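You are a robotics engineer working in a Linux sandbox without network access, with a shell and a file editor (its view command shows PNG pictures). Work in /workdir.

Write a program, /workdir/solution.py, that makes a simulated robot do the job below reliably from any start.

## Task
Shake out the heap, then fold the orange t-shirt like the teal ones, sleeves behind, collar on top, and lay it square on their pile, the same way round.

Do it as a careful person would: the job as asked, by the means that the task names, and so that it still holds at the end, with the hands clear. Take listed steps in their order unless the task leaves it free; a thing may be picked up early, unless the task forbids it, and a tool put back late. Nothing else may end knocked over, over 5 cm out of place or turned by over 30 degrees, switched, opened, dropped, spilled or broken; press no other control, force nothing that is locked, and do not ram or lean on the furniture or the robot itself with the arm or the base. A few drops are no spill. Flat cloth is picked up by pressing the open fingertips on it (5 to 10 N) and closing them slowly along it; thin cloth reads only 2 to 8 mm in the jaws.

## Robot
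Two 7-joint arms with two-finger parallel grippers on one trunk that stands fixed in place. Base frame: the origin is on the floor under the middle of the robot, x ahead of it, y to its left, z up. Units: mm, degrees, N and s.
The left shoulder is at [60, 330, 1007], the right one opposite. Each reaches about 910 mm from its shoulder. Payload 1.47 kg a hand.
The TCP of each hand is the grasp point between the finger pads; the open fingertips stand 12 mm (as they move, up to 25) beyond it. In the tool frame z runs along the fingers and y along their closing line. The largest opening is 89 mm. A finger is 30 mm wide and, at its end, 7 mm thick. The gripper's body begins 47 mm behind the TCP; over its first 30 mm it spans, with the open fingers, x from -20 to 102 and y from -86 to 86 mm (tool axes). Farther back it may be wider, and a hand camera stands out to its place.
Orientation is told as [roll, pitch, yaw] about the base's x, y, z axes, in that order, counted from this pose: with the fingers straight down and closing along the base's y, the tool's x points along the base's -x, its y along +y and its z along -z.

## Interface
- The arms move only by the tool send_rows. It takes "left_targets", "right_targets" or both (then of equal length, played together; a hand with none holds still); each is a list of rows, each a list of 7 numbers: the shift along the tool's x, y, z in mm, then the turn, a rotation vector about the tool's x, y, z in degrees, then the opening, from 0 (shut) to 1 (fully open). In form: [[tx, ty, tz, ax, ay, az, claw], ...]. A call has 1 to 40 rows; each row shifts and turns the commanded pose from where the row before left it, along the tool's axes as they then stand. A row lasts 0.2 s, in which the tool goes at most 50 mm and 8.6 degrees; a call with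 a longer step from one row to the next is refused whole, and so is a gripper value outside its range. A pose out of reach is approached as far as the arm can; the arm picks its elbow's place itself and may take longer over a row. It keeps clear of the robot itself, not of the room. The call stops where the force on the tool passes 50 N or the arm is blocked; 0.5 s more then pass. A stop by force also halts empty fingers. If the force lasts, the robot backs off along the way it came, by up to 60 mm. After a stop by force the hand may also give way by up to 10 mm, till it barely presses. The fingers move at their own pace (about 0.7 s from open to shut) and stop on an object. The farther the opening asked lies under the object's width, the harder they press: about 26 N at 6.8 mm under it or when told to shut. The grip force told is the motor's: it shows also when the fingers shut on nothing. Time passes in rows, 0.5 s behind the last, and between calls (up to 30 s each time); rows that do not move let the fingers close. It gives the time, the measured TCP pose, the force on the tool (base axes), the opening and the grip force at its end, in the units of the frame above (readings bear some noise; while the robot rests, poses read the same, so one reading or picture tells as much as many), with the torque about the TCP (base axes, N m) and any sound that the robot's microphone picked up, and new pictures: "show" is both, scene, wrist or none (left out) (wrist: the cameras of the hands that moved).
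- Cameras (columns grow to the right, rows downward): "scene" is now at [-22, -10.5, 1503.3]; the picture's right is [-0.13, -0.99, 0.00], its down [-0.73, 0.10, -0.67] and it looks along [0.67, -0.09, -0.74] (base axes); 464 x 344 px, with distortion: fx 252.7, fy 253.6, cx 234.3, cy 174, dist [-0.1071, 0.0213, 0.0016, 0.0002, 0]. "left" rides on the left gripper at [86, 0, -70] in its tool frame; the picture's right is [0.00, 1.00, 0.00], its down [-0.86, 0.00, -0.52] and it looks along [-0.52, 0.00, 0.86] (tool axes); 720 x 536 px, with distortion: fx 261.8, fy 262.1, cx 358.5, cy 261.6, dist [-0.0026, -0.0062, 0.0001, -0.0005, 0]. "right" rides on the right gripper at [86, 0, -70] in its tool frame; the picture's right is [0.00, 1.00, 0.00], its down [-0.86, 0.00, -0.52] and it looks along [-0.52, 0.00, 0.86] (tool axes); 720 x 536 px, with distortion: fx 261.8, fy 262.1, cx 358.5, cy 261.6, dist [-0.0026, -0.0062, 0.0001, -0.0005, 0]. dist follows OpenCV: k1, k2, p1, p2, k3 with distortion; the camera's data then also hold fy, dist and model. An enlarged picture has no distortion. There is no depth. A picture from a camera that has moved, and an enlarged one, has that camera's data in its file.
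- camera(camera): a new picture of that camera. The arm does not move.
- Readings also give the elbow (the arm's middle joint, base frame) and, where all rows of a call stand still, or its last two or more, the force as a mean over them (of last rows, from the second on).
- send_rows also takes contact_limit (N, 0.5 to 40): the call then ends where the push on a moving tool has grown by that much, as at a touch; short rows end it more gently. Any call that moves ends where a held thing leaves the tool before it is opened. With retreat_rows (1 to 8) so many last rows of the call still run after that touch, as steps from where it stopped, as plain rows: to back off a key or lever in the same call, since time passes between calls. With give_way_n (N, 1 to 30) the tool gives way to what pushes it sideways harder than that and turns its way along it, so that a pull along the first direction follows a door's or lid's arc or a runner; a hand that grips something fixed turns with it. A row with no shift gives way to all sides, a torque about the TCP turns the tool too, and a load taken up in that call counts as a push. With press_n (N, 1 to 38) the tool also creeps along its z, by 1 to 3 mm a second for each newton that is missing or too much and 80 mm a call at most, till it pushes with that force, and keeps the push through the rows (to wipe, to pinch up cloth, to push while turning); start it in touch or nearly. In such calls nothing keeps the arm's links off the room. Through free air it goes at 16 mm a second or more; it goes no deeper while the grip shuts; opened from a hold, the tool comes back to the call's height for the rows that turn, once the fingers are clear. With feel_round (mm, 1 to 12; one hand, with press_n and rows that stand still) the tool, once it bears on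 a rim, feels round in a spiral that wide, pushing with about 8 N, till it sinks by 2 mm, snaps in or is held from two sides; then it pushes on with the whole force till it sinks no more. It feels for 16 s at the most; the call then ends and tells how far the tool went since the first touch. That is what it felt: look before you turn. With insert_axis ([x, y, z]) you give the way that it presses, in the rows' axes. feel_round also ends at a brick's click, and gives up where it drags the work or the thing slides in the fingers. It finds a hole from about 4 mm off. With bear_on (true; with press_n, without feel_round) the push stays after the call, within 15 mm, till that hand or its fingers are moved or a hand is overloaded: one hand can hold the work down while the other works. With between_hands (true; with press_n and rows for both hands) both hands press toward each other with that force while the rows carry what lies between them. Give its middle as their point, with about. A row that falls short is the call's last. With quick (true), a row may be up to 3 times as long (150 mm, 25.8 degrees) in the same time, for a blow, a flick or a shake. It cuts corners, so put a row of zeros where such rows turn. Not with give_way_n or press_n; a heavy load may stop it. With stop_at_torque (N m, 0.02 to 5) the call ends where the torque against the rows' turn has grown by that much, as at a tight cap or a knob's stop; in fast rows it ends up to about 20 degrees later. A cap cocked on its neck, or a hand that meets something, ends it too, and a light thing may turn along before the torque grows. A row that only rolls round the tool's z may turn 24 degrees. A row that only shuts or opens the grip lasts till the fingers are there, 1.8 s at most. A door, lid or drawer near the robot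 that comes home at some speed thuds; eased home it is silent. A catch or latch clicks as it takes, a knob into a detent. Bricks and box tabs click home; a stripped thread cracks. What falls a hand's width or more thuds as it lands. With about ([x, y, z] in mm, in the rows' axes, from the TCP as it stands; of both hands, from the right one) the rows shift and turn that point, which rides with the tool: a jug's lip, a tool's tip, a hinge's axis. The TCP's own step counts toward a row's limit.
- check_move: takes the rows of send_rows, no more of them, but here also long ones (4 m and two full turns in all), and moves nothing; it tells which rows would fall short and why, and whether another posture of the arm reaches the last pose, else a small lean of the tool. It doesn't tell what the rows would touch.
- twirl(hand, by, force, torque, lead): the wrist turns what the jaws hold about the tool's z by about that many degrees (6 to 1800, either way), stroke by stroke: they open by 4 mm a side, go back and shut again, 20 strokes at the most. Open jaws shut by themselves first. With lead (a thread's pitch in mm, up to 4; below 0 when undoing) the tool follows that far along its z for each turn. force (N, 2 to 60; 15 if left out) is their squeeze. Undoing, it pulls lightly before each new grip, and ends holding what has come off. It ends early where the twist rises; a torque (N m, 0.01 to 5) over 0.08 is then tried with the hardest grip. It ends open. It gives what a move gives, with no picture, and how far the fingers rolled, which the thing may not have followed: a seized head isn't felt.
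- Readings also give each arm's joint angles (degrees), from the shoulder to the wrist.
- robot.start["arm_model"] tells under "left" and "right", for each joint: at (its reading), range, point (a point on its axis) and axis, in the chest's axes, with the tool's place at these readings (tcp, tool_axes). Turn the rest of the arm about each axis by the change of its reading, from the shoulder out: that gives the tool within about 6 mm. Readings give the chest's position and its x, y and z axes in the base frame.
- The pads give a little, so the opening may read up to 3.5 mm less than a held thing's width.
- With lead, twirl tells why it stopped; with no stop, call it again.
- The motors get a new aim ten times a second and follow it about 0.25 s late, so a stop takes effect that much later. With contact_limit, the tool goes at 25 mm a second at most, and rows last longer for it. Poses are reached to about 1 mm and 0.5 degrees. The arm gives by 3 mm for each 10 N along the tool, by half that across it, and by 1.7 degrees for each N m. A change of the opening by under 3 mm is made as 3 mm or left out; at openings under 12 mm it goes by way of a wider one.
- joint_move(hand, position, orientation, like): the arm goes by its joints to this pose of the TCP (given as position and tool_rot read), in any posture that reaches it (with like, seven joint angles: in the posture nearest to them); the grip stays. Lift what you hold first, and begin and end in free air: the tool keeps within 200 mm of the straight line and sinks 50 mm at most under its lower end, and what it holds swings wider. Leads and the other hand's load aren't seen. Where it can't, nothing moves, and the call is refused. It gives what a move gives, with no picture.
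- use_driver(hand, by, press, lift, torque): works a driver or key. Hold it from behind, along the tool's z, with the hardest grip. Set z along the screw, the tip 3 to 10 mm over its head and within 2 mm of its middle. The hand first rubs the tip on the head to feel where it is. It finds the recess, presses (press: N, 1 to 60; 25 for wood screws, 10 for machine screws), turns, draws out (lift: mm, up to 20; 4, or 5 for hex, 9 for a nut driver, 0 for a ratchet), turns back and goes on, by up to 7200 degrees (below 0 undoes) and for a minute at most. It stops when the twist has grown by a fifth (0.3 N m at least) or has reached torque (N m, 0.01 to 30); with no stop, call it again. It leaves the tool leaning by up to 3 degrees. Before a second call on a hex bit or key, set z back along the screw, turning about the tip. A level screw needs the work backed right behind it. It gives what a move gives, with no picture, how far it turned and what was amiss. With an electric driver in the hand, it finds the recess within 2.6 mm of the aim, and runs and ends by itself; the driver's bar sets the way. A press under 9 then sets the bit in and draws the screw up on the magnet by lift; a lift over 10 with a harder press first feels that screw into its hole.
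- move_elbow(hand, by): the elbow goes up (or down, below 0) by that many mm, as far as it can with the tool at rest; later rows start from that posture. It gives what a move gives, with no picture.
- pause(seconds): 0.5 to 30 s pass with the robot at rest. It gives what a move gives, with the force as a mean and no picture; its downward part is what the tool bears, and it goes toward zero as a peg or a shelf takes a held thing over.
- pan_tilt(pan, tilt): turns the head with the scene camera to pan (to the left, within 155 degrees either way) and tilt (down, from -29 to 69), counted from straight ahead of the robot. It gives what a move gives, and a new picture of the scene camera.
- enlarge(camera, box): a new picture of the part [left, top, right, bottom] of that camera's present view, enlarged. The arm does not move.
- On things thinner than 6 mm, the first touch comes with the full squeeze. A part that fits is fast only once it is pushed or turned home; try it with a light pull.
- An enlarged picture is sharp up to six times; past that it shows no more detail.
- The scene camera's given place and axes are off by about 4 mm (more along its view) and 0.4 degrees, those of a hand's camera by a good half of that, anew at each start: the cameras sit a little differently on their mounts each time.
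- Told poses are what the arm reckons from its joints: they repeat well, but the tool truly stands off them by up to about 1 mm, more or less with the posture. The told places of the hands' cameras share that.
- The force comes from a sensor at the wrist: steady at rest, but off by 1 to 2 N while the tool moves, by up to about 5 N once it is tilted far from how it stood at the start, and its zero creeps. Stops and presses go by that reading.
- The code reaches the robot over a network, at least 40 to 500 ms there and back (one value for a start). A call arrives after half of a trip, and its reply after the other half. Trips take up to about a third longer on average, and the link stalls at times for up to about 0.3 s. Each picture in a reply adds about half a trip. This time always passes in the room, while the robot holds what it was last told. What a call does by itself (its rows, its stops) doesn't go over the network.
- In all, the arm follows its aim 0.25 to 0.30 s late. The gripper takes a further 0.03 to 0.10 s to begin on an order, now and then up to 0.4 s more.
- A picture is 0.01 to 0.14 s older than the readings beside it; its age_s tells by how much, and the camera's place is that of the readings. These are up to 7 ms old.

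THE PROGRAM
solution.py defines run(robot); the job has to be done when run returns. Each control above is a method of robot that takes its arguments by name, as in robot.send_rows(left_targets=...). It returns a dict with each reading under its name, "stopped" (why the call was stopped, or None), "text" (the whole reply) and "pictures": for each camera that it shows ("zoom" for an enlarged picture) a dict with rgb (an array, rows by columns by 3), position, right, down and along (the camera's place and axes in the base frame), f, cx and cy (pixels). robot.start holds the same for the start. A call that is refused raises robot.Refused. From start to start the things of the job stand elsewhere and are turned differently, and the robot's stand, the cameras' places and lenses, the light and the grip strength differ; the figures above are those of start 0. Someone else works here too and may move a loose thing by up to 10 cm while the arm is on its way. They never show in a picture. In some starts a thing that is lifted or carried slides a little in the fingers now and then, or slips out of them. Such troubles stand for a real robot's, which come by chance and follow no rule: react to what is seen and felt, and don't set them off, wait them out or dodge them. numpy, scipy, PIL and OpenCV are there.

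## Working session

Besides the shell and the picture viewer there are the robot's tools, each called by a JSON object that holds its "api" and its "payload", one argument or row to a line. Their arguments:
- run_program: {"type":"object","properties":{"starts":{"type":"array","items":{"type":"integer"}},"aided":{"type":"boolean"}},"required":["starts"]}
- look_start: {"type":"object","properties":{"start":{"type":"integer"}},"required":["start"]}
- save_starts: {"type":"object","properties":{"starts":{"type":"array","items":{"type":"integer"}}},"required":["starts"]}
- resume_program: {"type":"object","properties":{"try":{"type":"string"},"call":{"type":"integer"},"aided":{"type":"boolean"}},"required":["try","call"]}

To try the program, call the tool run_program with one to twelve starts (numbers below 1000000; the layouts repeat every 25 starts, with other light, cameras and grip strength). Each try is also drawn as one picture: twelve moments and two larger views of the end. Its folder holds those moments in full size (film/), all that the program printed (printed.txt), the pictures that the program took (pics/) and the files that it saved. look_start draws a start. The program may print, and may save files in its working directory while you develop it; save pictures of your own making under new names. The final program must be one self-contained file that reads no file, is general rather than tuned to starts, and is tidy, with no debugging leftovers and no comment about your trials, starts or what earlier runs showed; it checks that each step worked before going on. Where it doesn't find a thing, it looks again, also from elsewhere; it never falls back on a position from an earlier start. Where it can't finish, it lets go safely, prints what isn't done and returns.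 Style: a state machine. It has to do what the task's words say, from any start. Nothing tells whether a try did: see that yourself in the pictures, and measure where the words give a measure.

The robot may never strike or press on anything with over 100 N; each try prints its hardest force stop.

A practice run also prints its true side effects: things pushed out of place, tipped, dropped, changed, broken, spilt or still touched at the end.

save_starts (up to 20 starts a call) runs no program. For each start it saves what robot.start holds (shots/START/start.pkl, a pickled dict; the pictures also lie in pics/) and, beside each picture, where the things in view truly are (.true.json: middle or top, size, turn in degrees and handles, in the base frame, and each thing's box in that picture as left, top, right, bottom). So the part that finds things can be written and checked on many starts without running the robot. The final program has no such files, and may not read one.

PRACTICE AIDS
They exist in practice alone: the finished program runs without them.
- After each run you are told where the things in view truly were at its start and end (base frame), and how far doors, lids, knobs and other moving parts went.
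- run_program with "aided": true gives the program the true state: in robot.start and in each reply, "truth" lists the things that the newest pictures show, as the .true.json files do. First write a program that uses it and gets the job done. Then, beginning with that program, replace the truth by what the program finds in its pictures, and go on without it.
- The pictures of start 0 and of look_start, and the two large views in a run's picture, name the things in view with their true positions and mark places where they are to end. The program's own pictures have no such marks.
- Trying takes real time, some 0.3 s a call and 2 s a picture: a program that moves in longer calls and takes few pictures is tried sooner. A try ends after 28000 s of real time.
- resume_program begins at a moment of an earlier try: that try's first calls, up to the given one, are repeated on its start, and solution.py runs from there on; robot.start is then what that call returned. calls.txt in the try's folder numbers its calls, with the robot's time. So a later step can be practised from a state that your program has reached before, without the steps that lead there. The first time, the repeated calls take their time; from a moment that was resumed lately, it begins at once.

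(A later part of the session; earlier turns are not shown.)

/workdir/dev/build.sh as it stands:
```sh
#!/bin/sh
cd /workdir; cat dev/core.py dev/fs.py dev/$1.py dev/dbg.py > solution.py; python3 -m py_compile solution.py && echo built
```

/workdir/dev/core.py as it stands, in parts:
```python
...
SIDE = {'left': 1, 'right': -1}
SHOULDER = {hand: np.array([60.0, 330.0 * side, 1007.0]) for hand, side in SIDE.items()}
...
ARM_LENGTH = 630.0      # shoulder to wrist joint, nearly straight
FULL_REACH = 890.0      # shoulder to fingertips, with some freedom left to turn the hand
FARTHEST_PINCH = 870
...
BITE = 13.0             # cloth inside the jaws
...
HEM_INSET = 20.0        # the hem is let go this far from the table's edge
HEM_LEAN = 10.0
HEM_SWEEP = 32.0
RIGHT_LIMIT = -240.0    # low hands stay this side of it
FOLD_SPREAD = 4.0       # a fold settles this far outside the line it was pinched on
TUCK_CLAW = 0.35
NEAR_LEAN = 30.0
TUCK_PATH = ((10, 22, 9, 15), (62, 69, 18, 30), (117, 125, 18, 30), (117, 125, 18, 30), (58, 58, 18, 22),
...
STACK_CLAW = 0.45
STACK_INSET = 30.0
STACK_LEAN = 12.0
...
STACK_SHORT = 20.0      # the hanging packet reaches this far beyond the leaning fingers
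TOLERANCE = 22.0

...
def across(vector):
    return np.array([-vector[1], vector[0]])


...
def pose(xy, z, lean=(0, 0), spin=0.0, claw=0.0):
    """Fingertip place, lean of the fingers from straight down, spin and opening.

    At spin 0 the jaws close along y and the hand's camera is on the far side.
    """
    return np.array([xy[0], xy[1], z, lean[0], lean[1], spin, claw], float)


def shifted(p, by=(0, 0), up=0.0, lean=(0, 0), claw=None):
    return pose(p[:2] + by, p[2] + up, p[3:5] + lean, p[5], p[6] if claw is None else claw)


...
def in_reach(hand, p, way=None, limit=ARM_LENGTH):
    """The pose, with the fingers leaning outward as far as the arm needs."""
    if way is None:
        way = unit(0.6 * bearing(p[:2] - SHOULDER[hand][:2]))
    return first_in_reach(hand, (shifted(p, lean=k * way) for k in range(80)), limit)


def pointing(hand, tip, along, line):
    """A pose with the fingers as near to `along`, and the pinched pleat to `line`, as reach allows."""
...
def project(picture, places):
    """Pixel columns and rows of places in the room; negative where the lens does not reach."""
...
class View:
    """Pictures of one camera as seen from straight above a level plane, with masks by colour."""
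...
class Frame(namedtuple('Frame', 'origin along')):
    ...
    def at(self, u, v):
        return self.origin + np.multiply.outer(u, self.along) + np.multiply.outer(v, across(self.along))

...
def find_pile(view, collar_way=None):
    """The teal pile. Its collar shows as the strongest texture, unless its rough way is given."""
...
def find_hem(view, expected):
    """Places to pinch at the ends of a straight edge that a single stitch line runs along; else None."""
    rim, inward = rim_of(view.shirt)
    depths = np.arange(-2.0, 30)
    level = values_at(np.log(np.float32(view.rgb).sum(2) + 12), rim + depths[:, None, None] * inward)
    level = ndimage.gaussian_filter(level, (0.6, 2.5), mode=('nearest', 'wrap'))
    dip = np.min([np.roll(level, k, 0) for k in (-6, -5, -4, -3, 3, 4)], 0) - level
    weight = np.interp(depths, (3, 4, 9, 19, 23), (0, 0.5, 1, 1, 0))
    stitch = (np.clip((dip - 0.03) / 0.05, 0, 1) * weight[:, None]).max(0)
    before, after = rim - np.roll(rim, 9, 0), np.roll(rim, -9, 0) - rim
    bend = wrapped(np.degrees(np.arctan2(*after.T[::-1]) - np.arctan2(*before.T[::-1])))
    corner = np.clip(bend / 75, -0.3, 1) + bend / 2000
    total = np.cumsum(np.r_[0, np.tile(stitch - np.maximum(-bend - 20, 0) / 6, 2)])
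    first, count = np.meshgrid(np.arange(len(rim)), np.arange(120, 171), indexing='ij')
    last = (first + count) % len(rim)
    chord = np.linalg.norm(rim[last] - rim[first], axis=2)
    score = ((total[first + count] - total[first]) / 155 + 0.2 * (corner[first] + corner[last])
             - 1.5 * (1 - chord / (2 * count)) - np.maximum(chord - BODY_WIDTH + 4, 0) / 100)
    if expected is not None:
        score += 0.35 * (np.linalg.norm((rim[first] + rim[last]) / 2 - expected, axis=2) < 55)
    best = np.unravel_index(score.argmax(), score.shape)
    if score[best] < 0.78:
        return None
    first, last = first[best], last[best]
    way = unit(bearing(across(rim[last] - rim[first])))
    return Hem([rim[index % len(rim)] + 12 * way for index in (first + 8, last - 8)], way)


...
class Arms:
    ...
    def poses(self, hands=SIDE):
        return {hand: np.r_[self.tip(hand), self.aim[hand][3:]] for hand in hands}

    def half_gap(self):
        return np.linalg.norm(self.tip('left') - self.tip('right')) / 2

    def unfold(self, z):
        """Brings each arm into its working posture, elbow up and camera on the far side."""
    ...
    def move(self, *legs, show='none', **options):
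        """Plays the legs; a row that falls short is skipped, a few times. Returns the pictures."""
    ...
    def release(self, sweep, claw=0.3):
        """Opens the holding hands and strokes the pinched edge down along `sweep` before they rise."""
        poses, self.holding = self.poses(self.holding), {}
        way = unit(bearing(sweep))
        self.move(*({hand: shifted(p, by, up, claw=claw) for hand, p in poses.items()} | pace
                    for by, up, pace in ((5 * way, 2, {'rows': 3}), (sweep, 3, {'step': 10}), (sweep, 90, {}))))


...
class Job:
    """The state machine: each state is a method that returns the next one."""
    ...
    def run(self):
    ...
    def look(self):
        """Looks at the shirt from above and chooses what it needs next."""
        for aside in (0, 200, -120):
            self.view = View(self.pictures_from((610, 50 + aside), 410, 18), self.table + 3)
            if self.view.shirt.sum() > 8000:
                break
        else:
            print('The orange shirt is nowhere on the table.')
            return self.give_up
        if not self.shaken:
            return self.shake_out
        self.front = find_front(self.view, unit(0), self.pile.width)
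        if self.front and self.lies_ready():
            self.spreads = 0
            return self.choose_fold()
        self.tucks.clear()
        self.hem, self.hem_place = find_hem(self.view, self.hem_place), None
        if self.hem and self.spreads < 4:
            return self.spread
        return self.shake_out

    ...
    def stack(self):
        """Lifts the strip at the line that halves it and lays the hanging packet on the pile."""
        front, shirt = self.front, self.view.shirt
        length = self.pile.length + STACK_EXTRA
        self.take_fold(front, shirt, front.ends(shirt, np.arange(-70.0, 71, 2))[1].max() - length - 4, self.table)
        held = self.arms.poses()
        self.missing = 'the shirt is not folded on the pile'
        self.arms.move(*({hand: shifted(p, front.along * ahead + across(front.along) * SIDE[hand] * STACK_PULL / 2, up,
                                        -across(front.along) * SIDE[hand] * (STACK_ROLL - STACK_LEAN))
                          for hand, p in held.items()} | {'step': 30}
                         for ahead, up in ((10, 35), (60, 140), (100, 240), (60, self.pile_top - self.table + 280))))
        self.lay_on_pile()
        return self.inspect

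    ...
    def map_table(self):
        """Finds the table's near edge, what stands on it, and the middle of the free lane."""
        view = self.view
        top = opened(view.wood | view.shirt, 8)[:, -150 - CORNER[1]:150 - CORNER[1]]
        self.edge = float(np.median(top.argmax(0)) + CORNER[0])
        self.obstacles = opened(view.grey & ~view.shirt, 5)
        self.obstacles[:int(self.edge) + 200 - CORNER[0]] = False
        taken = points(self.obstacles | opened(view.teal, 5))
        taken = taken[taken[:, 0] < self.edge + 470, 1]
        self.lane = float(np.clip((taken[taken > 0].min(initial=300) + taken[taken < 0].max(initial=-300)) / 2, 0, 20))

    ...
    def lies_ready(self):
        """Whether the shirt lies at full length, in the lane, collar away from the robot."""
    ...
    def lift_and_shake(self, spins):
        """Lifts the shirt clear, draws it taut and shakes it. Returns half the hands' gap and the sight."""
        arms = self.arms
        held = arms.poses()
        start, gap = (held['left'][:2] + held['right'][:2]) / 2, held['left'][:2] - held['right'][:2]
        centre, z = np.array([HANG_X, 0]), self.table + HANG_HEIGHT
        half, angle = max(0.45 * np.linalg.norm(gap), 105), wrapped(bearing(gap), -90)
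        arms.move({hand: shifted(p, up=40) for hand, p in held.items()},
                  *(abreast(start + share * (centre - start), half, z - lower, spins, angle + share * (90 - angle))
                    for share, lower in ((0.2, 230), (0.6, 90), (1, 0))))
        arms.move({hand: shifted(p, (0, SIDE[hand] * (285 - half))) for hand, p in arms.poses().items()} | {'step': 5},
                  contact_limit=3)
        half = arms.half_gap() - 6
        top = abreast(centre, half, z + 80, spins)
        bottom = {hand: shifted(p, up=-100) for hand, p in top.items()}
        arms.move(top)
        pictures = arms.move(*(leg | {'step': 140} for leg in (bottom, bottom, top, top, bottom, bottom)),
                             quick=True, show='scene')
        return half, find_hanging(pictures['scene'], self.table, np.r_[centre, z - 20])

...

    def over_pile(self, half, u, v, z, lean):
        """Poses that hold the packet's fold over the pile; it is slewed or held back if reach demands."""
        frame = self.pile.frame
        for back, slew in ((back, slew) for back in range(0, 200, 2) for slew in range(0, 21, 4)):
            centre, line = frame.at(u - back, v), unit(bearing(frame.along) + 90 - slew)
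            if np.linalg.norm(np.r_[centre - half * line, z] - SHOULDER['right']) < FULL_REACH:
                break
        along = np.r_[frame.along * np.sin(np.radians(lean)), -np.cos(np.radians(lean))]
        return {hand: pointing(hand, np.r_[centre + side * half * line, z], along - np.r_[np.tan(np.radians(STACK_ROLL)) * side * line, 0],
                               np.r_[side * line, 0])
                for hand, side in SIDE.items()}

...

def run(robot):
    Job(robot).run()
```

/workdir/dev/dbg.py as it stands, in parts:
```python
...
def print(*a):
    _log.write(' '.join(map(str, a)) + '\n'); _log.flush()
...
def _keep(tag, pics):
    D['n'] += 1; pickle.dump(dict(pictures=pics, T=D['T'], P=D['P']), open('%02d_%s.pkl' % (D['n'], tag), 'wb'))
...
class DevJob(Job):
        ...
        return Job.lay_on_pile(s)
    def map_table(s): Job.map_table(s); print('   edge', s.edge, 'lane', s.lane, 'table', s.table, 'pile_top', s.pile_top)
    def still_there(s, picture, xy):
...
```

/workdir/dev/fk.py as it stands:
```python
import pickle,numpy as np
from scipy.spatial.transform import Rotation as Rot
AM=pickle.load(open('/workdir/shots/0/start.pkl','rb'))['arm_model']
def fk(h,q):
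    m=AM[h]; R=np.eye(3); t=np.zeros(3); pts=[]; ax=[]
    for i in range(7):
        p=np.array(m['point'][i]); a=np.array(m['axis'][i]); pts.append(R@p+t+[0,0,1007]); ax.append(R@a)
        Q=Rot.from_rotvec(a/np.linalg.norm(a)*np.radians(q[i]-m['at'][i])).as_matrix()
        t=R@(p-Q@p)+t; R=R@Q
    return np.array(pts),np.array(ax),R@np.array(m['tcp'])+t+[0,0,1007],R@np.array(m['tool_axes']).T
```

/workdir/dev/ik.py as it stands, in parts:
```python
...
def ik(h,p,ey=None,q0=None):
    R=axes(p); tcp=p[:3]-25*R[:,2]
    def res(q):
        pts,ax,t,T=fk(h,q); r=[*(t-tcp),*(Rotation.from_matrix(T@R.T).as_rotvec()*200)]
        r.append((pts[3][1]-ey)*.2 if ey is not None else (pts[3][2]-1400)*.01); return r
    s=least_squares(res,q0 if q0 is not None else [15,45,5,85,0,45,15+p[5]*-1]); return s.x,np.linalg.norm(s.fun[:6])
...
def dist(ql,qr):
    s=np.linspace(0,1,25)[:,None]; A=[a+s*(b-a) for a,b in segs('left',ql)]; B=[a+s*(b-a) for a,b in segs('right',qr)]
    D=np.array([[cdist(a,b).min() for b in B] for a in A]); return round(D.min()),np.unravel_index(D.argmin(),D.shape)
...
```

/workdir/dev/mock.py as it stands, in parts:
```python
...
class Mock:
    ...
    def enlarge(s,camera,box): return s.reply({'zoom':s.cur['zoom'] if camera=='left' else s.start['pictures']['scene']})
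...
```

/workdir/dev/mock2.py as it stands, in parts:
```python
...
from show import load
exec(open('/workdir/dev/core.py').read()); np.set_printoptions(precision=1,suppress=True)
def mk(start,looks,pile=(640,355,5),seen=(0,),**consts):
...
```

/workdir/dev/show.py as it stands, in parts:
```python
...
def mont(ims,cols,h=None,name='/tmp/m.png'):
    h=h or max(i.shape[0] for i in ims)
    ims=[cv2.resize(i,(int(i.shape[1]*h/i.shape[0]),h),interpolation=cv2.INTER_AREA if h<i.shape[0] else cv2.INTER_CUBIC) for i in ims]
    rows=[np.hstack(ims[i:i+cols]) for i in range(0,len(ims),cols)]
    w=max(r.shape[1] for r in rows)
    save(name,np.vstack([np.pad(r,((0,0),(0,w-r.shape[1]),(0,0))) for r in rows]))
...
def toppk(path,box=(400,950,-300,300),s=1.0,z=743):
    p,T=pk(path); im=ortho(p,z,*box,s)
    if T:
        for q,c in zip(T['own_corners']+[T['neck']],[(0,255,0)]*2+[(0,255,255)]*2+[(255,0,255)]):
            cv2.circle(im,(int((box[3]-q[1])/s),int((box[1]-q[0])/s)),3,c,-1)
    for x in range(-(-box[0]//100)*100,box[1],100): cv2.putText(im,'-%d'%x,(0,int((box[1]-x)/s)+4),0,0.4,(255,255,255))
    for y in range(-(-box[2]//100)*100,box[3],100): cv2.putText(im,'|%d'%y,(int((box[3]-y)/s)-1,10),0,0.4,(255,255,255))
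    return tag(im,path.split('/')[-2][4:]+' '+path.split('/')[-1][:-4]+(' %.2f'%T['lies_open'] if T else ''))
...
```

View /tmp/m.png

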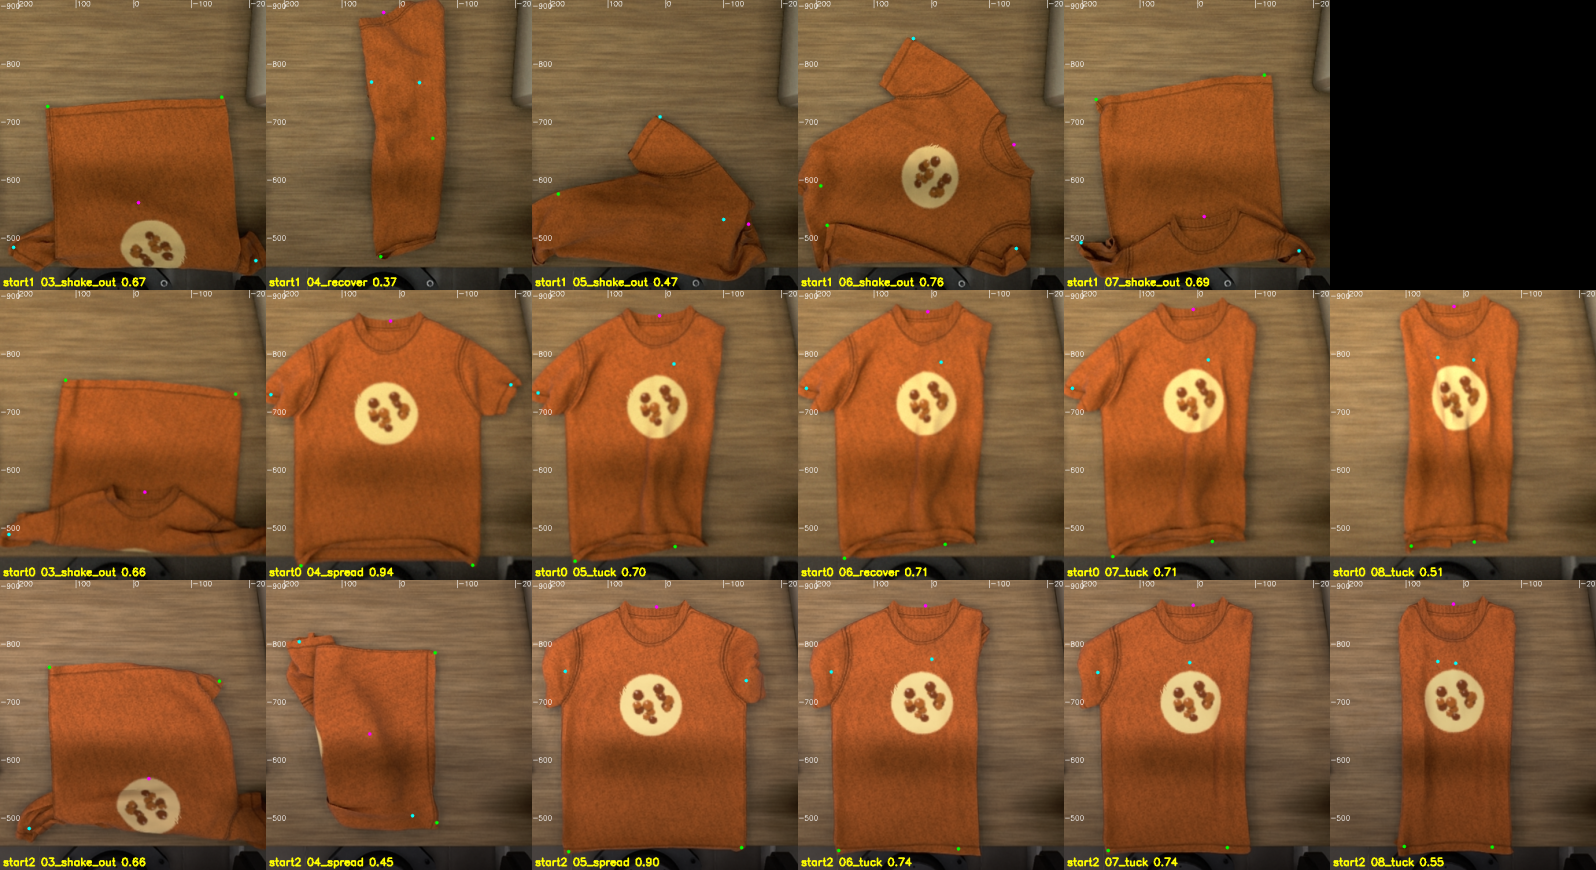

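```bash
cd /workdir; for s in 12 2 0; do echo "--$s"; grep -v -e '   T ' -e still -e hardest runs/012_start$s/log.txt | awk '/== tuck/{f=1} /== stack/{f=0} f' | grep -v -e 'pinch<' -e find_ -e strip -e == | sed 's/ w=[0-9]*//; s/F\[[^]]*\]//g; s/out of reach, approached as far as the arm can//' | cut -c1-130 | head -16; done; cat > /tmp/k.py <<'EOF'
import sys; sys.path.insert(0,'/workdir/dev')
from ik import *
np.set_printoptions(precision=0,suppress=True,legacy='1.25')
def case(name,l,le,r,re):
    l=in_reach('left',l); r=in_reach('right',r); ql,a=ik('left',l,le); qr,b=ik('right',r,re); print(name,dist(ql,qr),round(a),round(b),fk('left',ql)[0][3],fk('right',qr)[0][3],ql[5].round(),qr[5].round())
for nl in (20,30,40,50):
  for y,z in ((100,750),(100,815),(-17,875)):
    case(f'L far, near lean {nl} y{y} z{z}',pose((855,y),z,(35,0)),215,pose((470,y),z,(nl,0)),-240)
for el in (215,250,280):
    case(f'elbow {el}',pose((855,-17),875,(35,0)),el,pose((470,-17),875,(30,0)),-240)
for el in (-210,-270,-300):
    case(f'near elbow {el}',pose((855,-17),875,(35,0)),215,pose((470,-17),875,(30,0)),el)
for ly in (-15,-8,8,15):
    case(f'far lat {ly}',pose((855,-17),875,(35,ly)),215,pose((470,-17),875,(30,0)),-240)
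    case(f'near lat {ly}',pose((855,-17),875,(35,0)),215,pose((470,-17),875,(30,ly)),-240)
EOF
python3 /tmp/k.py
```

```text
--12
#41 take<tuck t=95.8 l [475, -67, 812] op30.8  e216 | r [849, -66, 813] op32.9  e-230
#46 tuck t=107.5 l [478, -55, 752] op1.5  e193 | r [863, -52, 754] op2.9  e-219
#47 release<tuck t=109.7 l [479, -75, 841] op26.8  e225 | r [862, -73, 839] op27.2  e-233
#48 pictures_from<pictures_from<look t=113.1 l [611, 50, 1150] op88.7  e250 | r [530, -209, 913] op35.9  e-315
#50 take<tuck t=117.9 l [854, 109, 812] op31.2  e229 | r [485, 110, 814] op30.0  e-219
  !! ['right hand : row 14 (row 14: the arm would meet the other arm; short by 7.0 mm and 0.0 degrees)']
#54 tuck t=127.9 l [866, 97, 753] op3.2  e223 | r [488, 106, 753] op3.2  e-198
#55 release<tuck t=130.7 l [865, 117, 840] op26.4  e246 | r [489, 127, 841] op26.4  e-215
#56 pictures_from<pictures_from<look t=134.6 l [611, 51, 1150] op88.7  e257 | r [530, -210, 910] op35.5  e-313
--2
#49 take<tuck t=122.9 l [473, -80, 806] op31.2  e260 | r [840, -80, 805] op32.4  e-199
#53 tuck t=133.5 l [472, -67, 753] op3.2  e254 | r [847, -68, 752] op2.9  e-194
#54 release<tuck t=135.7 l [472, -88, 807] op26.4  e258 | r [847, -88, 840] op26.4  e-203
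  !! ['left hand : row 7 (row 7: the arm would meet the other arm; short by 35.0 mm and 0.0 degrees)']
#55 pictures_from<pictures_from<look t=139.5 l [611, 51, 1143] op88.8  e288 | r [530, -210, 904] op36.0  e-299
#57 take<tuck t=143.5 l [466, -82, 808] op30.8  e263 | r [851, -86, 806] op30.0  e-203
  !! ['left hand : row 13 (row 13: the arm would meet the other arm; short by 7.0 mm and 0.0 degrees)']
#61 tuck t=153.5 l [466, -75, 753] op3.2  e253 | r [859, -74, 751] op2.9  e-199
#62 release<tuck t=156.2 l [466, -94, 764] op26.4  e246 | r [857, -95, 794] op26.8  e-204
  !! ['left hand : row 6 (row 6: the arm would meet the other arm; short by 35.0 mm and 0.0 degrees)']
#63 release<tuck t=157.2 l [466, -94, 810] op26.4  e260 | r [861, -93, 844] op26.8  e-207
  !! ['left hand : row 1 (row 1: the arm would meet the other arm; short by 5.0 mm and 0.0 degrees)']
#64 pictures_from<pictures_from<look t=161.4 l [610, 51, 1143] op88.8  e288 | r [530, -210, 906] op35.6  e-298
#66 take<tuck t=165.8 l [842, 105, 804] op30.8  e273 | r [468, 103, 807] op32.8  e-192
#70 tuck t=176.4 l [851, 92, 751] op2.9  e263 | r [468, 91, 753] op3.2  e-174
#71 release<tuck t=178.7 l [850, 112, 838] op26.0  e284 | r [468, 110, 841] op26.4  e-205
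--0
#41 take<tuck t=103.0 l [475, -70, 813] op31.6  e217 | r [842, -74, 812] op32.4  e-225
#46 tuck t=115.5 l [479, -59, 753] op2.3  e194 | r [853, -61, 753] op2.0  e-217
#47 release<tuck t=118.0 l [478, -78, 842] op26.4  e226 | r [852, -82, 840] op26.8  e-229
#48 pictures_from<pictures_from<look t=121.5 l [610, 49, 1149] op88.8  e252 | r [530, -210, 911] op36.0  e-312
#50 take<tuck t=125.8 l [498, -73, 813] op30.8  e209 | r [850, -80, 812] op30.0  e-225
tuck: no cloth in the left hand
#55 recover t=136.2 l [528, 212, 907] op35.6  e310 | r [862, -72, 749] op4.8  e-223
#56 recover t=137.1 l [529, 212, 907] op35.6  e310 | r [859, -73, 751] op4.8  e-218
#57 release<recover t=139.9 l [529, 212, 907] op35.6  e310 | r [852, -74, 839] op39.6  e-222
#58 pictures_from<pictures_from<look t=142.3 l [610, 50, 1149] op88.4  e259 | r [530, -209, 911] op36.4  e-312
#60 take<tuck t=147.3 l [606, -66, 816] op31.6  e192 | r [854, -83, 813] op30.4  e-227
  !! ['left hand : row 13 (row 13: the arm would meet the other arm; short by 15.0 mm and 0.0 degrees)']
  !! ['left hand : row 1 (row 1: the arm would meet the other arm; short by 18.0 mm and 0.0 degrees)']
#66 tuck t=160.4 l [606, -32, 798] op1.6  e199 | r [869, -35, 793] op3.2  e-255
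  !! ['right hand : row 4 (row 4: the arm would meet the other arm; short by 4.0 mm and 1.0 degrees)']
#67 tuck t=163.0 l [611, -72, 755] op1.6  e168 | r [867, -72, 756] op3.2  e-272
L far, near lean 20 y100 z750 (102, (0, 1)) 0 0 [ 328.  215. 1066.] [ 263. -240. 1205.] 22.0 43.0
L far, near lean 20 y100 z815 (96, (0, 2)) 0 0 [ 318.  215. 1102.] [ 218. -240. 1242.] 27.0 43.0
L far, near lean 20 y-17 z875 (167, (0, 2)) 0 0 [ 322.  215. 1089.] [  76. -240. 1290.] 29.0 31.0
L far, near lean 30 y100 z750 (126, (0, 1)) 0 0 [ 328.  215. 1066.] [ 264. -240. 1204.] 22.0 47.0
L far, near lean 30 y100 z815 (113, (0, 2)) 0 0 [ 318.  215. 1102.] [ 214. -240. 1245.] 27.0 43.0
L far, near lean 30 y-17 z875 (182, (0, 2)) 0 0 [ 322.  215. 1089.] [  59. -240. 1291.] 29.0 21.0
L far, near lean 40 y100 z750 (156, (0, 1)) 0 0 [ 328.  215. 1066.] [ 273. -240. 1194.] 22.0 57.0
L far, near lean 40 y100 z815 (138, (0, 1)) 0 0 [ 318.  215. 1102.] [ 219. -240. 1242.] 27.0 49.0
L far, near lean 40 y-17 z875 (197, (0, 2)) 0 0 [ 322.  215. 1089.] [  54. -240. 1291.] 29.0 17.0
L far, near lean 50 y100 z750 (189, (3, 1)) 0 0 [ 328.  215. 1066.] [ 292. -240. 1171.] 22.0 72.0
L far, near lean 50 y100 z815 (165, (3, 1)) 0 0 [ 318.  215. 1102.] [ 236. -240. 1230.] 27.0 61.0
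L far, near lean 50 y-17 z875 (211, (0, 2)) 0 0 [ 322.  215. 1089.] [  56. -240. 1291.] 29.0 22.0
elbow 215 (182, (0, 2)) 0 0 [ 322.  215. 1089.] [  59. -240. 1291.] 29.0 21.0
elbow 250 (200, (0, 2)) 0 0 [ 340.  250. 1067.] [  59. -240. 1291.] 43.0 21.0
elbow 280 (199, (0, 2)) 1 0 [ 352.  273. 1011.] [  59. -240. 1291.] 63.0 21.0
near elbow -210 (182, (0, 2)) 0 0 [ 322.  215. 1089.] [  30. -210. 1278.] 29.0 20.0
near elbow -270 (182, (0, 2)) 0 0 [ 322.  215. 1089.] [  88. -270. 1297.] 29.0 25.0
near elbow -300 (182, (0, 2)) 0 0 [ 322.  215. 1089.] [ 118. -300. 1297.] 29.0 30.0
far lat -15 (191, (0, 2)) 0 0 [ 320.  215. 1094.] [  59. -240. 1291.] 24.0 21.0
near lat -15 (141, (0, 2)) 0 0 [ 322.  215. 1089.] [ 104. -240. 1287.] 29.0 45.0
far lat -8 (188, (0, 2)) 0 0 [ 321.  215. 1092.] [  59. -240. 1291.] 26.0 21.0
near lat -8 (162, (0, 2)) 0 0 [ 322.  215. 1089.] [  78. -240. 1290.] 29.0 33.0
far lat 8 (171, (0, 2)) 0 0 [ 325.  215. 1080.] [  59. -240. 1291.] 38.0 21.0
near lat 8 (196, (0, 2)) 0 0 [ 322.  215. 1089.] [  49. -240. 1290.] 29.0 10.0
far lat 15 (157, (0, 2)) 0 0 [ 328.  215. 1068.] [  59. -240. 1291.] 47.0 21.0
near lat 15 (206, (0, 2)) 0 0 [ 322.  215. 1089.] [  49. -240. 1290.] 29.0 4.0
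```

```bash
cd /workdir; for s in 0 12 1 ; do echo "--$s"; grep -v -e still -e hardest runs/012_start$s/log.txt | awk '/== spread/{f=1} /== (look|recover)/{if(f)exit} f' | sed 's/ w=[0-9]*//; s/ e-*[0-9]*//g' | tail -14 | cut -c1-120| sed 's/^ *T \(\[\[[^]]*\], \[[^]]*\]\).*/   \1/' | paste - - ; done; python3 -c "
import sys; sys.path.insert(0,'/workdir/dev')
from show import *
ims=[]
for s in (0,5,7,8,10,12,14,15,20,22,2,1):
    f=sorted(glob.glob(f'runs/012_start{s}/*_spread.pkl'))[-1]; ims.append(np.uint8(np.clip(toppk(f,(415,530,-190,210),0.7)*1.4,0,255)))
mont(ims,3)"
```

```text
--0
   [[732, 111, 755], [718, -185, 742]	#33 lift_and_shake<spread t=78.8 l [617, 114, 1194] op2.9 F[-0.5, -0.4, 0.1] | r [617, -114, 1195] op2.3 F[-0.1, -0.3, -
   [[612, 132, 1211], [624, -132, 1197]	#34 lift_and_shake<spread t=81.3 l [617, 144, 1195] op2.9 F[-0.3, -2.3, -0.2] | r [616, -145, 1194] op2.3 F[-0.3, 2.1, 0
   [[612, 162, 1211], [623, -164, 1196]	#35 lift_and_shake<spread t=83.4 l [621, 139, 1280] op2.9 F[-0.4, -1.0, -0.1] | r [621, -140, 1280] op2.3 F[0.0, 0.8, -0
   [[612, 157, 1295], [627, -158, 1282]	#36 lift_and_shake<spread t=85.7 l [619, 138, 1180] op2.9 F[-0.3, -0.9, -0.2] | r [620, -138, 1181] op2.3 F[-0.2, 0.7, -
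   [[611, 157, 1195], [626, -157, 1184]	   find_hanging Hanging(depth=430.0, middle=0.5200364659716993, print_seen=False)
#37 draw_out<spread t=92.4 l [472, 158, 750] op2.9 F[0.8, -0.9, 2.8] | r [470, -120, 748] op2.3 F[0.4, 0.5, 0.7]	   [[470, 174, 768], [477, -138, 750]
#38 release<draw_out<spread t=94.8 l [438, 159, 837] op26.0 F[-0.2, -0.2, 0.1] | r [437, -120, 837] op26.4 F[-0.4, -0.4,	   [[435, 169, 754], [436, -126, 748]
--12
   [[735, 121, 747], [704, -175, 745]	#33 lift_and_shake<spread t=73.8 l [618, 116, 1194] op3.2 F[0.3, -0.2, -0.7] | r [618, -116, 1194] op2.9 F[-0.2, 0.0, -0
   [[616, 139, 1205], [617, -133, 1196]	#34 lift_and_shake<spread t=76.2 l [618, 149, 1195] op3.2 F[0.1, -2.5, -0.6] | r [617, -151, 1194] op2.9 F[-0.1, 2.2, -0
   [[617, 171, 1206], [617, -167, 1196]	#35 lift_and_shake<spread t=77.4 l [620, 144, 1280] op3.2 F[-0.3, -0.8, -0.7] | r [621, -144, 1280] op2.9 F[0.0, 0.6, -0
   [[617, 167, 1290], [620, -160, 1281]	#36 lift_and_shake<spread t=79.6 l [619, 144, 1180] op3.2 F[-0.3, -0.5, -0.4] | r [619, -144, 1181] op2.9 F[-0.2, 0.9, -
   [[616, 167, 1190], [619, -160, 1182]	   find_hanging Hanging(depth=430.0, middle=14.408310960663009, print_seen=False)
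#37 draw_out<spread t=86.2 l [470, 164, 749] op3.6 F[0.5, -0.8, 1.1] | r [470, -124, 748] op2.9 F[0.6, 0.5, 1.9]	   [[472, 186, 761], [471, -140, 751]
#38 release<draw_out<spread t=88.6 l [438, 164, 838] op26.4 F[0.1, 0.1, -0.2] | r [438, -124, 838] op26.8 F[-0.1, 0.0, -	   [[441, 182, 747], [466, -132, 753]
--1
   [[743, -153, 742], [727, 148, 751]	#27 pinch<take<spread t=69.0 l [713, 132, 749] op30.8 F[-0.1, 0.0, -0.2] | r [727, -141, 750] op30.4 F[0.2, 0.1, 0.2]
   [[743, -153, 741], [726, 149, 749]	#28 pinch<take<spread t=70.3 l [713, 132, 742] op31.2 F[-0.9, 0.4, 4.0] | r [728, -141, 742] op30.4 F[-0.2, -0.3, 1.8]
   [[736, -157, 741], [725, 148, 748]	#29 pinch<take<spread t=71.7 l [713, 132, 742] op31.2 F[-0.6, 0.5, 6.3] | r [728, -141, 742] op30.4 F[-1.1, -0.7, 6.7]
   [[736, -157, 741], [725, 148, 749]	#30 pinch<take<spread t=73.4 l [700, 131, 742] op7.2 F[1.7, 0.1, 6.5] | r [714, -141, 742] op5.5 F[1.9, -0.1, 6.1]
   [[717, -153, 742], [702, 145, 753]	#31 lift_and_shake<spread t=77.5 l [618, 123, 1195] op3.2 F[0.2, 0.0, -0.3] | r [618, -123, 1195] op4.8 F[-0.2, -0.3, -0
   [[619, -135, 1193], [616, 137, 1200]	#32 lift_and_shake<spread t=80.0 l [618, 153, 1194] op3.2 F[0.0, -0.1, -0.4] | r [618, -154, 1196] op0.0 F[-0.1, -0.3, 0
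   [[619, 45, 943], [617, 167, 1200]	spread: no cloth in the right handTraceback (most recent call last):
  File "<string>", line 6, in <module>
    f=sorted(glob.glob(f'runs/012_start{s}/*_spread.pkl'))[-1]; ims.append(np.uint8(np.clip(toppk(f,(415,530,-190,210),0.7)*1.4,0,255)))
      ~~~~~~~~~~~~~~~~~~~~~~~~~~~~~~~~~~~~~~~~~~~~~~~~~~~~^^^^
IndexError: list index out of range
```

View /tmp/m.png

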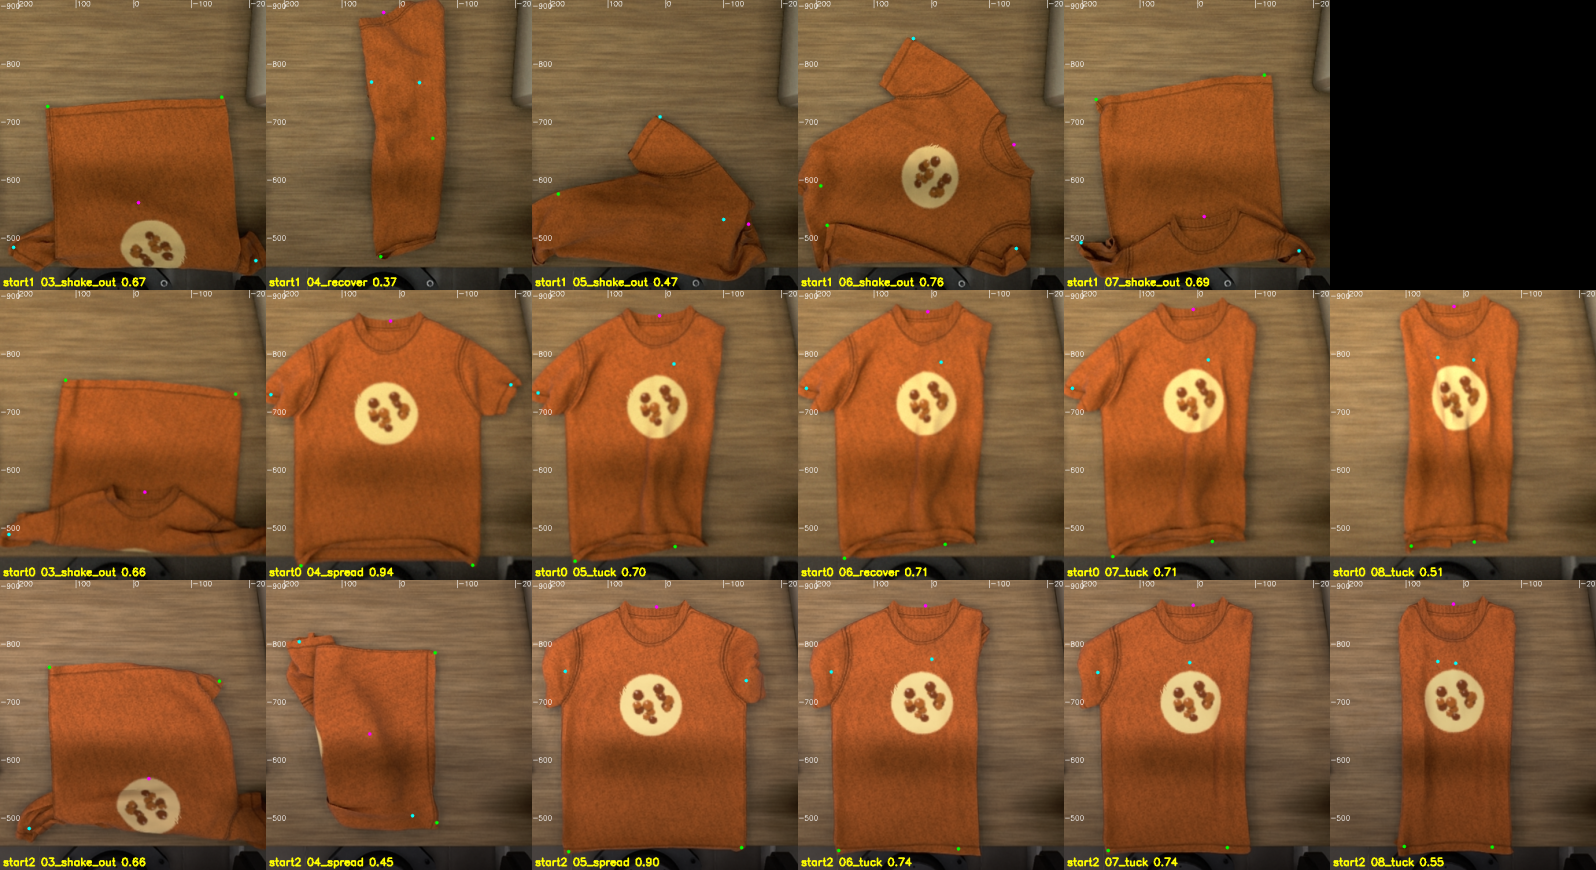

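```bash
cd /workdir; python3 - <<'EOF'
import glob,re
for f in sorted(glob.glob('runs/01[12]_*/log.txt')):
    L=[l for l in open(f) if l.startswith('#')]; out=[]
    for i,l in enumerate(L):
        if 'lift_and_shake<spread' in l and 'pinch' in L[i-1]:
            op=lambda x: '/'.join(re.findall(r'op([\d.]+)',x)); y=re.findall(r'\[\d+, (-?\d+), \d+\]',L[i+1])
            out.append(' '.join(op(L[i+k]) for k in (-1,0,1))+' h%d'%((int(y[0])-int(y[1]))/2))
    print(f[5:-8].replace('start',''),' ; '.join(out))
EOF
python3 -c "
import sys; sys.path.insert(0,'/workdir/dev')
from show import *
ims=[]
for s in (0,5,7,8,10,12,14,15,20,22,2):
    f=sorted(glob.glob(f'runs/012_start{s}/*_spread.pkl'))[-1]; ims.append(np.uint8(np.clip(toppk(f,(415,530,-190,210),0.7)*1.4,0,255)))
mont(ims,3)"
```

```text
011_0 3.2/2.9 3.2/2.9 3.2/2.9 h149
011_1 2.9/6.1 2.9/3.6 2.9/3.6 h149 ; 4.0/4.0 4.0/3.6 4.0/3.6 h152
011_10 3.2/2.3 3.2/2.3 3.2/2.3 h147
011_12 3.2/5.1 3.2/2.5 3.2/2.5 h152
011_14 2.9/2.9 2.9/2.9 2.9/2.9 h146
011_15 6.9/7.1 6.4/3.2 0.0/3.2 h173 ; 7.1/7.1 6.9/6.4 4.4/0.0 h235 ; 3.2/6.4 3.2/3.9 3.2/3.9 h172
011_2 3.2/3.2 2.9/3.2 2.9/3.2 h146 ; 5.2/2.9 3.6/2.9 3.2/2.9 h181
011_3 2.5/2.9 2.5/2.9 2.5/2.9 h151 ; 4.8/4.4 2.5/2.5 2.5/2.5 h155
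011_4 2.4/2.4 2.4/2.4 2.4/2.4 h155 ; 2.8/3.2 2.8/3.2 2.8/3.2 h153
011_5 2.9/6.0 2.9/2.3 2.9/2.3 h151
011_7 3.5/5.7 3.2/2.7 3.2/2.7 h154
011_8 2.5/2.8 2.5/2.8 2.5/2.8 h146
012_0 2.9/6.0 2.9/2.3 2.9/2.3 h144
012_1 7.2/5.5 3.2/4.8 3.2/0.0 h153 ; 3.2/1.5 2.9/1.5 2.9/1.5 h149
012_10 2.9/3.2 2.9/3.2 2.9/3.2 h144
012_12 3.6/2.9 3.2/2.9 3.2/2.9 h150
012_14 3.3/3.3 3.3/2.9 3.3/2.9 h148
012_15 3.2/2.8 3.2/2.8 3.2/2.8 h150
012_2 2.9/3.6 2.9/3.6 2.9/3.6 h146 ; 3.2/3.2 2.9/2.9 2.9/2.9 h152
012_20 2.9/2.9 2.9/2.4 2.9/2.4 h144
012_22 2.8/2.8 2.8/2.8 2.8/2.8 h146
012_5 2.9/2.3 2.9/2.3 2.9/2.3 h147
012_7 3.5/5.9 3.2/2.4 3.2/2.4 h146
012_8 2.8/2.8 2.8/2.8 2.8/2.8 h149
```

View /tmp/m.png

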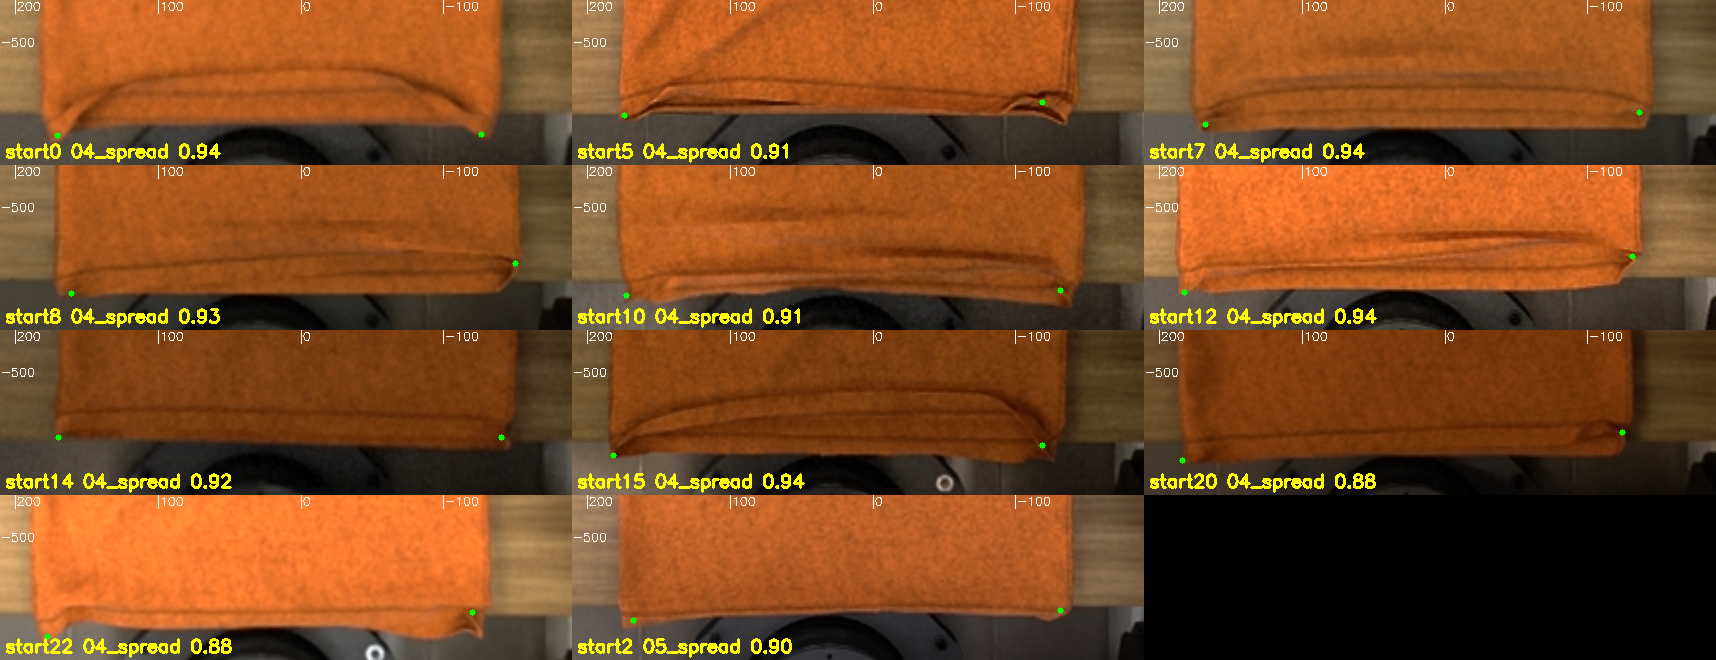

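```bash
cd /workdir; cat > dev/ed.py <<'EOF'
class Ed:
    def __init__(s,f='/workdir/dev/core.py'): s.f=f; s.s=open(f).read()
    def rep(s,a,b,n=1):
        assert s.s.count(a)==n,(a,s.s.count(a)); s.s=s.s.replace(a,b)
    def between(s,a,b,new):
        i=s.s.index(a); j=s.s.index(b,i); s.s=s.s[:i]+new+s.s[j:]
    def save(s): open(s.f,'w').write(s.s)
EOF
python3 - <<'EOF'
import sys; sys.path.insert(0,'/workdir/dev')
from ed import Ed
e=Ed()
e.between("STACK_INSET = 30.0","TOLERANCE","""STACK_INSET = 13.0
STACK_LEAN = 8.0
STACK_ROLL = 20.0
STACK_EXTRA = 14.0
STACK_PULL = 6.0
STACK_SHORT = 15.0      # the hanging packet reaches this far beyond the leaning fingers
SWING = 120.0
SWING_ROWS = 2
SWING_WAIT = 0
SWING_DROP = 45.0
LAY_LEAN = 45.0
""")
e.rep("FOLD_SPREAD = 4.0 ","FOLD_SPREAD = 0.0 ")
e.rep("FULL_REACH = 890.0","FULL_REACH = 905.0")
e.rep("NEAR_LEAN = 30.0","NEAR_LEAN = 37.0")
e.rep("HEM_LEAN = 10.0","HEM_BITE = 8.0\nTAUT = 1.8\nTHICK = 4.4\nHEM_LEAN = 10.0")
e.rep("+ 12 * way for index","+ HEM_BITE * way for index")
e.rep("max(initial=-300)) / 2, 0, 20))","max(initial=-300)) / 2, 0, 10))")
e.rep('''        arms.move({hand: shifted(p, (0, SIDE[hand] * (285 - half))) for hand, p in arms.poses().items()} | {'step': 5},
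                  contact_limit=3)
        half = arms.half_gap() - 6
''','''        arms.move({hand: shifted(p, (0, SIDE[hand] * (285 - half))) for hand, p in arms.poses().items()} | {'step': 5},
                  contact_limit=TAUT)
        half = arms.half_gap() - 1.5 * TAUT
''')
e.rep('''        if self.front and self.lies_ready():
            self.spreads = 0
''','''        if self.front and self.lies_ready():
            if self.spreads:
                self.arms.unfold(self.table + 220)
            self.spreads = 0
''')
e.rep(''', up,
                                        -across(front.along) * SIDE[hand] * (STACK_ROLL - STACK_LEAN))
''',''', up,
                                        -across(front.along) * SIDE[hand] * (STACK_ROLL - STACK_LEAN) * min(up / 140, 1))
''')
e.between("    def over_pile(self","def run(robot)",'''    def over_pile(self, half, u, z, lean, roll):
        """Poses that hold the packet's fold over the pile, as near to u as the right arm reaches."""
        frame = self.pile.frame
        while np.linalg.norm(np.r_[frame.at(u, -half), z] - SHOULDER['right']) > FULL_REACH and u > -200:
            u -= 1
        ahead, left = np.r_[frame.along, 0], np.r_[across(frame.along), 0]
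        along = Rotation.from_rotvec(-lean * left, degrees=True).apply((0, 0, -1))
        return {hand: pointing(hand, np.r_[frame.at(u, side * half), z],
                               *Rotation.from_rotvec(-side * roll * ahead, degrees=True).apply([along, side * left]))
                for hand, side in SIDE.items()}

    def lower_packet(self, half):
        arms, frame, length = self.arms, self.pile.frame, self.pile.length
        high = self.pile_top + length + STACK_EXTRA - BITE
        out = self.over_pile(half, length / 2 - STACK_SHORT, high + 22, LAY_LEAN, STACK_ROLL)
        first, last = (out['right'][:2] - frame.origin) @ frame.along, BITE - length / 2
        ready = {hand: shifted(p, -SWING * frame.along) for hand, p in out.items()}
        arms.move(ready | {'step': 25}, ready | {'rows': 4})
        legs = [out | {'rows': SWING_ROWS, 'step': 150}] + [out] * SWING_WAIT
        for share, step in ((0, 60), (0.2, 25), (0.5, 22), (0.85, 20)):
            z = high + 22 - SWING_DROP + share * (self.pile_top + 4 + SWING_DROP - high)
            legs.append(self.over_pile(half, first + share * (last - first), z, LAY_LEAN + (35 - LAY_LEAN) * share,
                                       STACK_ROLL + (STACK_LEAN - STACK_ROLL) * share ** 2) | {'step': step})
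        arms.move(*legs, self.over_pile(half, last, self.pile_top + 17, 35, STACK_LEAN) | {'step': 10}, quick=True)

    def lay_on_pile(self):
        """Touches the collar down at the pile's collar end and draws the fold back to its other end."""
        arms, half, length = self.arms, self.arms.half_gap(), self.pile.length
        above = self.over_pile(half, -length / 2 - 30, self.pile_top + length + 55, 20, STACK_ROLL)
        picture = arms.move(above | {'step': 35}, show='wrist')['left']
        seen = find_pile(View([picture], self.pile_top - 15), self.pile.frame.along)
        if seen and abs(seen.length - length) + abs(seen.width - self.pile.width) < 25:
            if np.linalg.norm(seen.frame.at(100, 0) - self.pile.frame.at(100, 0)) > 15:
                self.pile = self.pile._replace(frame=seen.frame)
        self.lower_packet(half)
        arms.release(-45 * self.pile.frame.along, claw=0.35)


''')
e.save()
d=Ed('/workdir/dev/dbg.py')
d.rep("    def map_table(s)","""    def lower_packet(s, half):
        base = {k: globals()[k] for t in D.get('trials', []) for k in t if k.isupper()}
        for t in D.get('trials', []):
            globals().update(base); globals().update({k: v for k, v in t.items() if k.isupper()}); h = half + t.get('dh', 0)
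            s.arms.move(s.over_pile(h, -60, s.pile_top + 280, 35, STACK_ROLL) | {'step': 30})
            Job.lower_packet(s, h)
            c = project(s.robot.start['pictures']['scene'], np.array([[[*s.pile.frame.at(20, 0), 790.]]])); u, v = int(c[0][0, 0]), int(c[1][0, 0])
            _keep('trial', dict(zoom=s.robot.enlarge(camera='scene', box=[u - 48, v - 36, u + 48, v + 36])['pictures']['zoom']))
            fr = s.pile.frame; uv = lambda q: (int((np.array(q[:2]) - fr.origin) @ fr.along), int((np.array(q[:2]) - fr.origin) @ across(fr.along)))
            cs = sorted(sorted(map(uv, D['T']['corners']))[2:], key=lambda q: q[1])
            print('TRIAL', ' '.join('%s=%g' % (k.replace('STACK_', '').replace('SWING_', ''), v) for k, v in t.items()), '|', *cs, 'w', cs[1][1] - cs[0][1], 'neck', uv(D['T']['neck']), 'hem', *[uv(q)[1] for q in D['T']['own_corners'][:2]])
            s.arms.move(*(s.over_pile(h, u, s.pile_top + z, 35, STACK_LEAN) | {'step': 25} for u, z in ((-60, 70), (20, 160), (60, 270))))
        globals().update(base); Job.lower_packet(s, half)
    def map_table(s)""")
d.save()
EOF
cat > dev/v12.py <<'EOF'
LIMIT = 330; TRUST = True
ROLLS = [dict(STACK_ROLL=r, dh=dh) for r, dh in ((8, 0), (16, 0), (24, 0), (32, 0), (24, 4), (8, 4))]
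SW = [dict(SWING=a, SWING_ROWS=b, SWING_WAIT=c, SWING_DROP=d) for a, b, c, d in ((20, 4, 0, 25), (100, 2, 0, 45), (150, 2, 0, 45), (150, 2, 1, 45), (150, 3, 0, 45), (200, 2, 0, 60), (100, 1, 0, 45), (100, 1, 1, 45))]
LEANS = [dict(LAY_LEAN=a, FULL_REACH=b) for a, b in ((25, 905), (45, 905), (70, 905), (70, 914), (45, 885))]
VARS = {0: dict(trials=ROLLS, HEM_BITE=5.), 8: dict(trials=ROLLS, STACK_INSET=7.), 7: dict(trials=ROLLS, FOLD_SPREAD=-5.), 5: dict(trials=ROLLS, STACK_INSET=7., FOLD_SPREAD=-5., HEM_BITE=5.),
        14: dict(trials=SW), 22: dict(trials=SW, HEM_BITE=5.), 2: dict(trials=SW), 12: dict(trials=SW),
        15: dict(trials=LEANS), 20: dict(trials=LEANS, HEM_BITE=5.), 10: dict(HEM_BITE=2.), 1: dict(STACK_ROLL=26.)}
EOF
dev/build.sh v12; python3 dev/mock2.py 2>&1 | tr '\n' ';'
```

```text
built
== shake_out;  t 46 calls 24;== spread;  t 73 calls 36;== spread;  t 102 calls 48;== spread;  t 130 calls 60;== shake_out;  t 156 calls 72;== shake_out;  t 192 calls 90;== spread;  t 220 calls 102;== tuck;  t 246 calls 112;== tuck;  t 264 calls 120;== stack;== inspect;  t 295 calls 131;Not done: the shirt is not square on the pile (44 mm off).;end 296;
```

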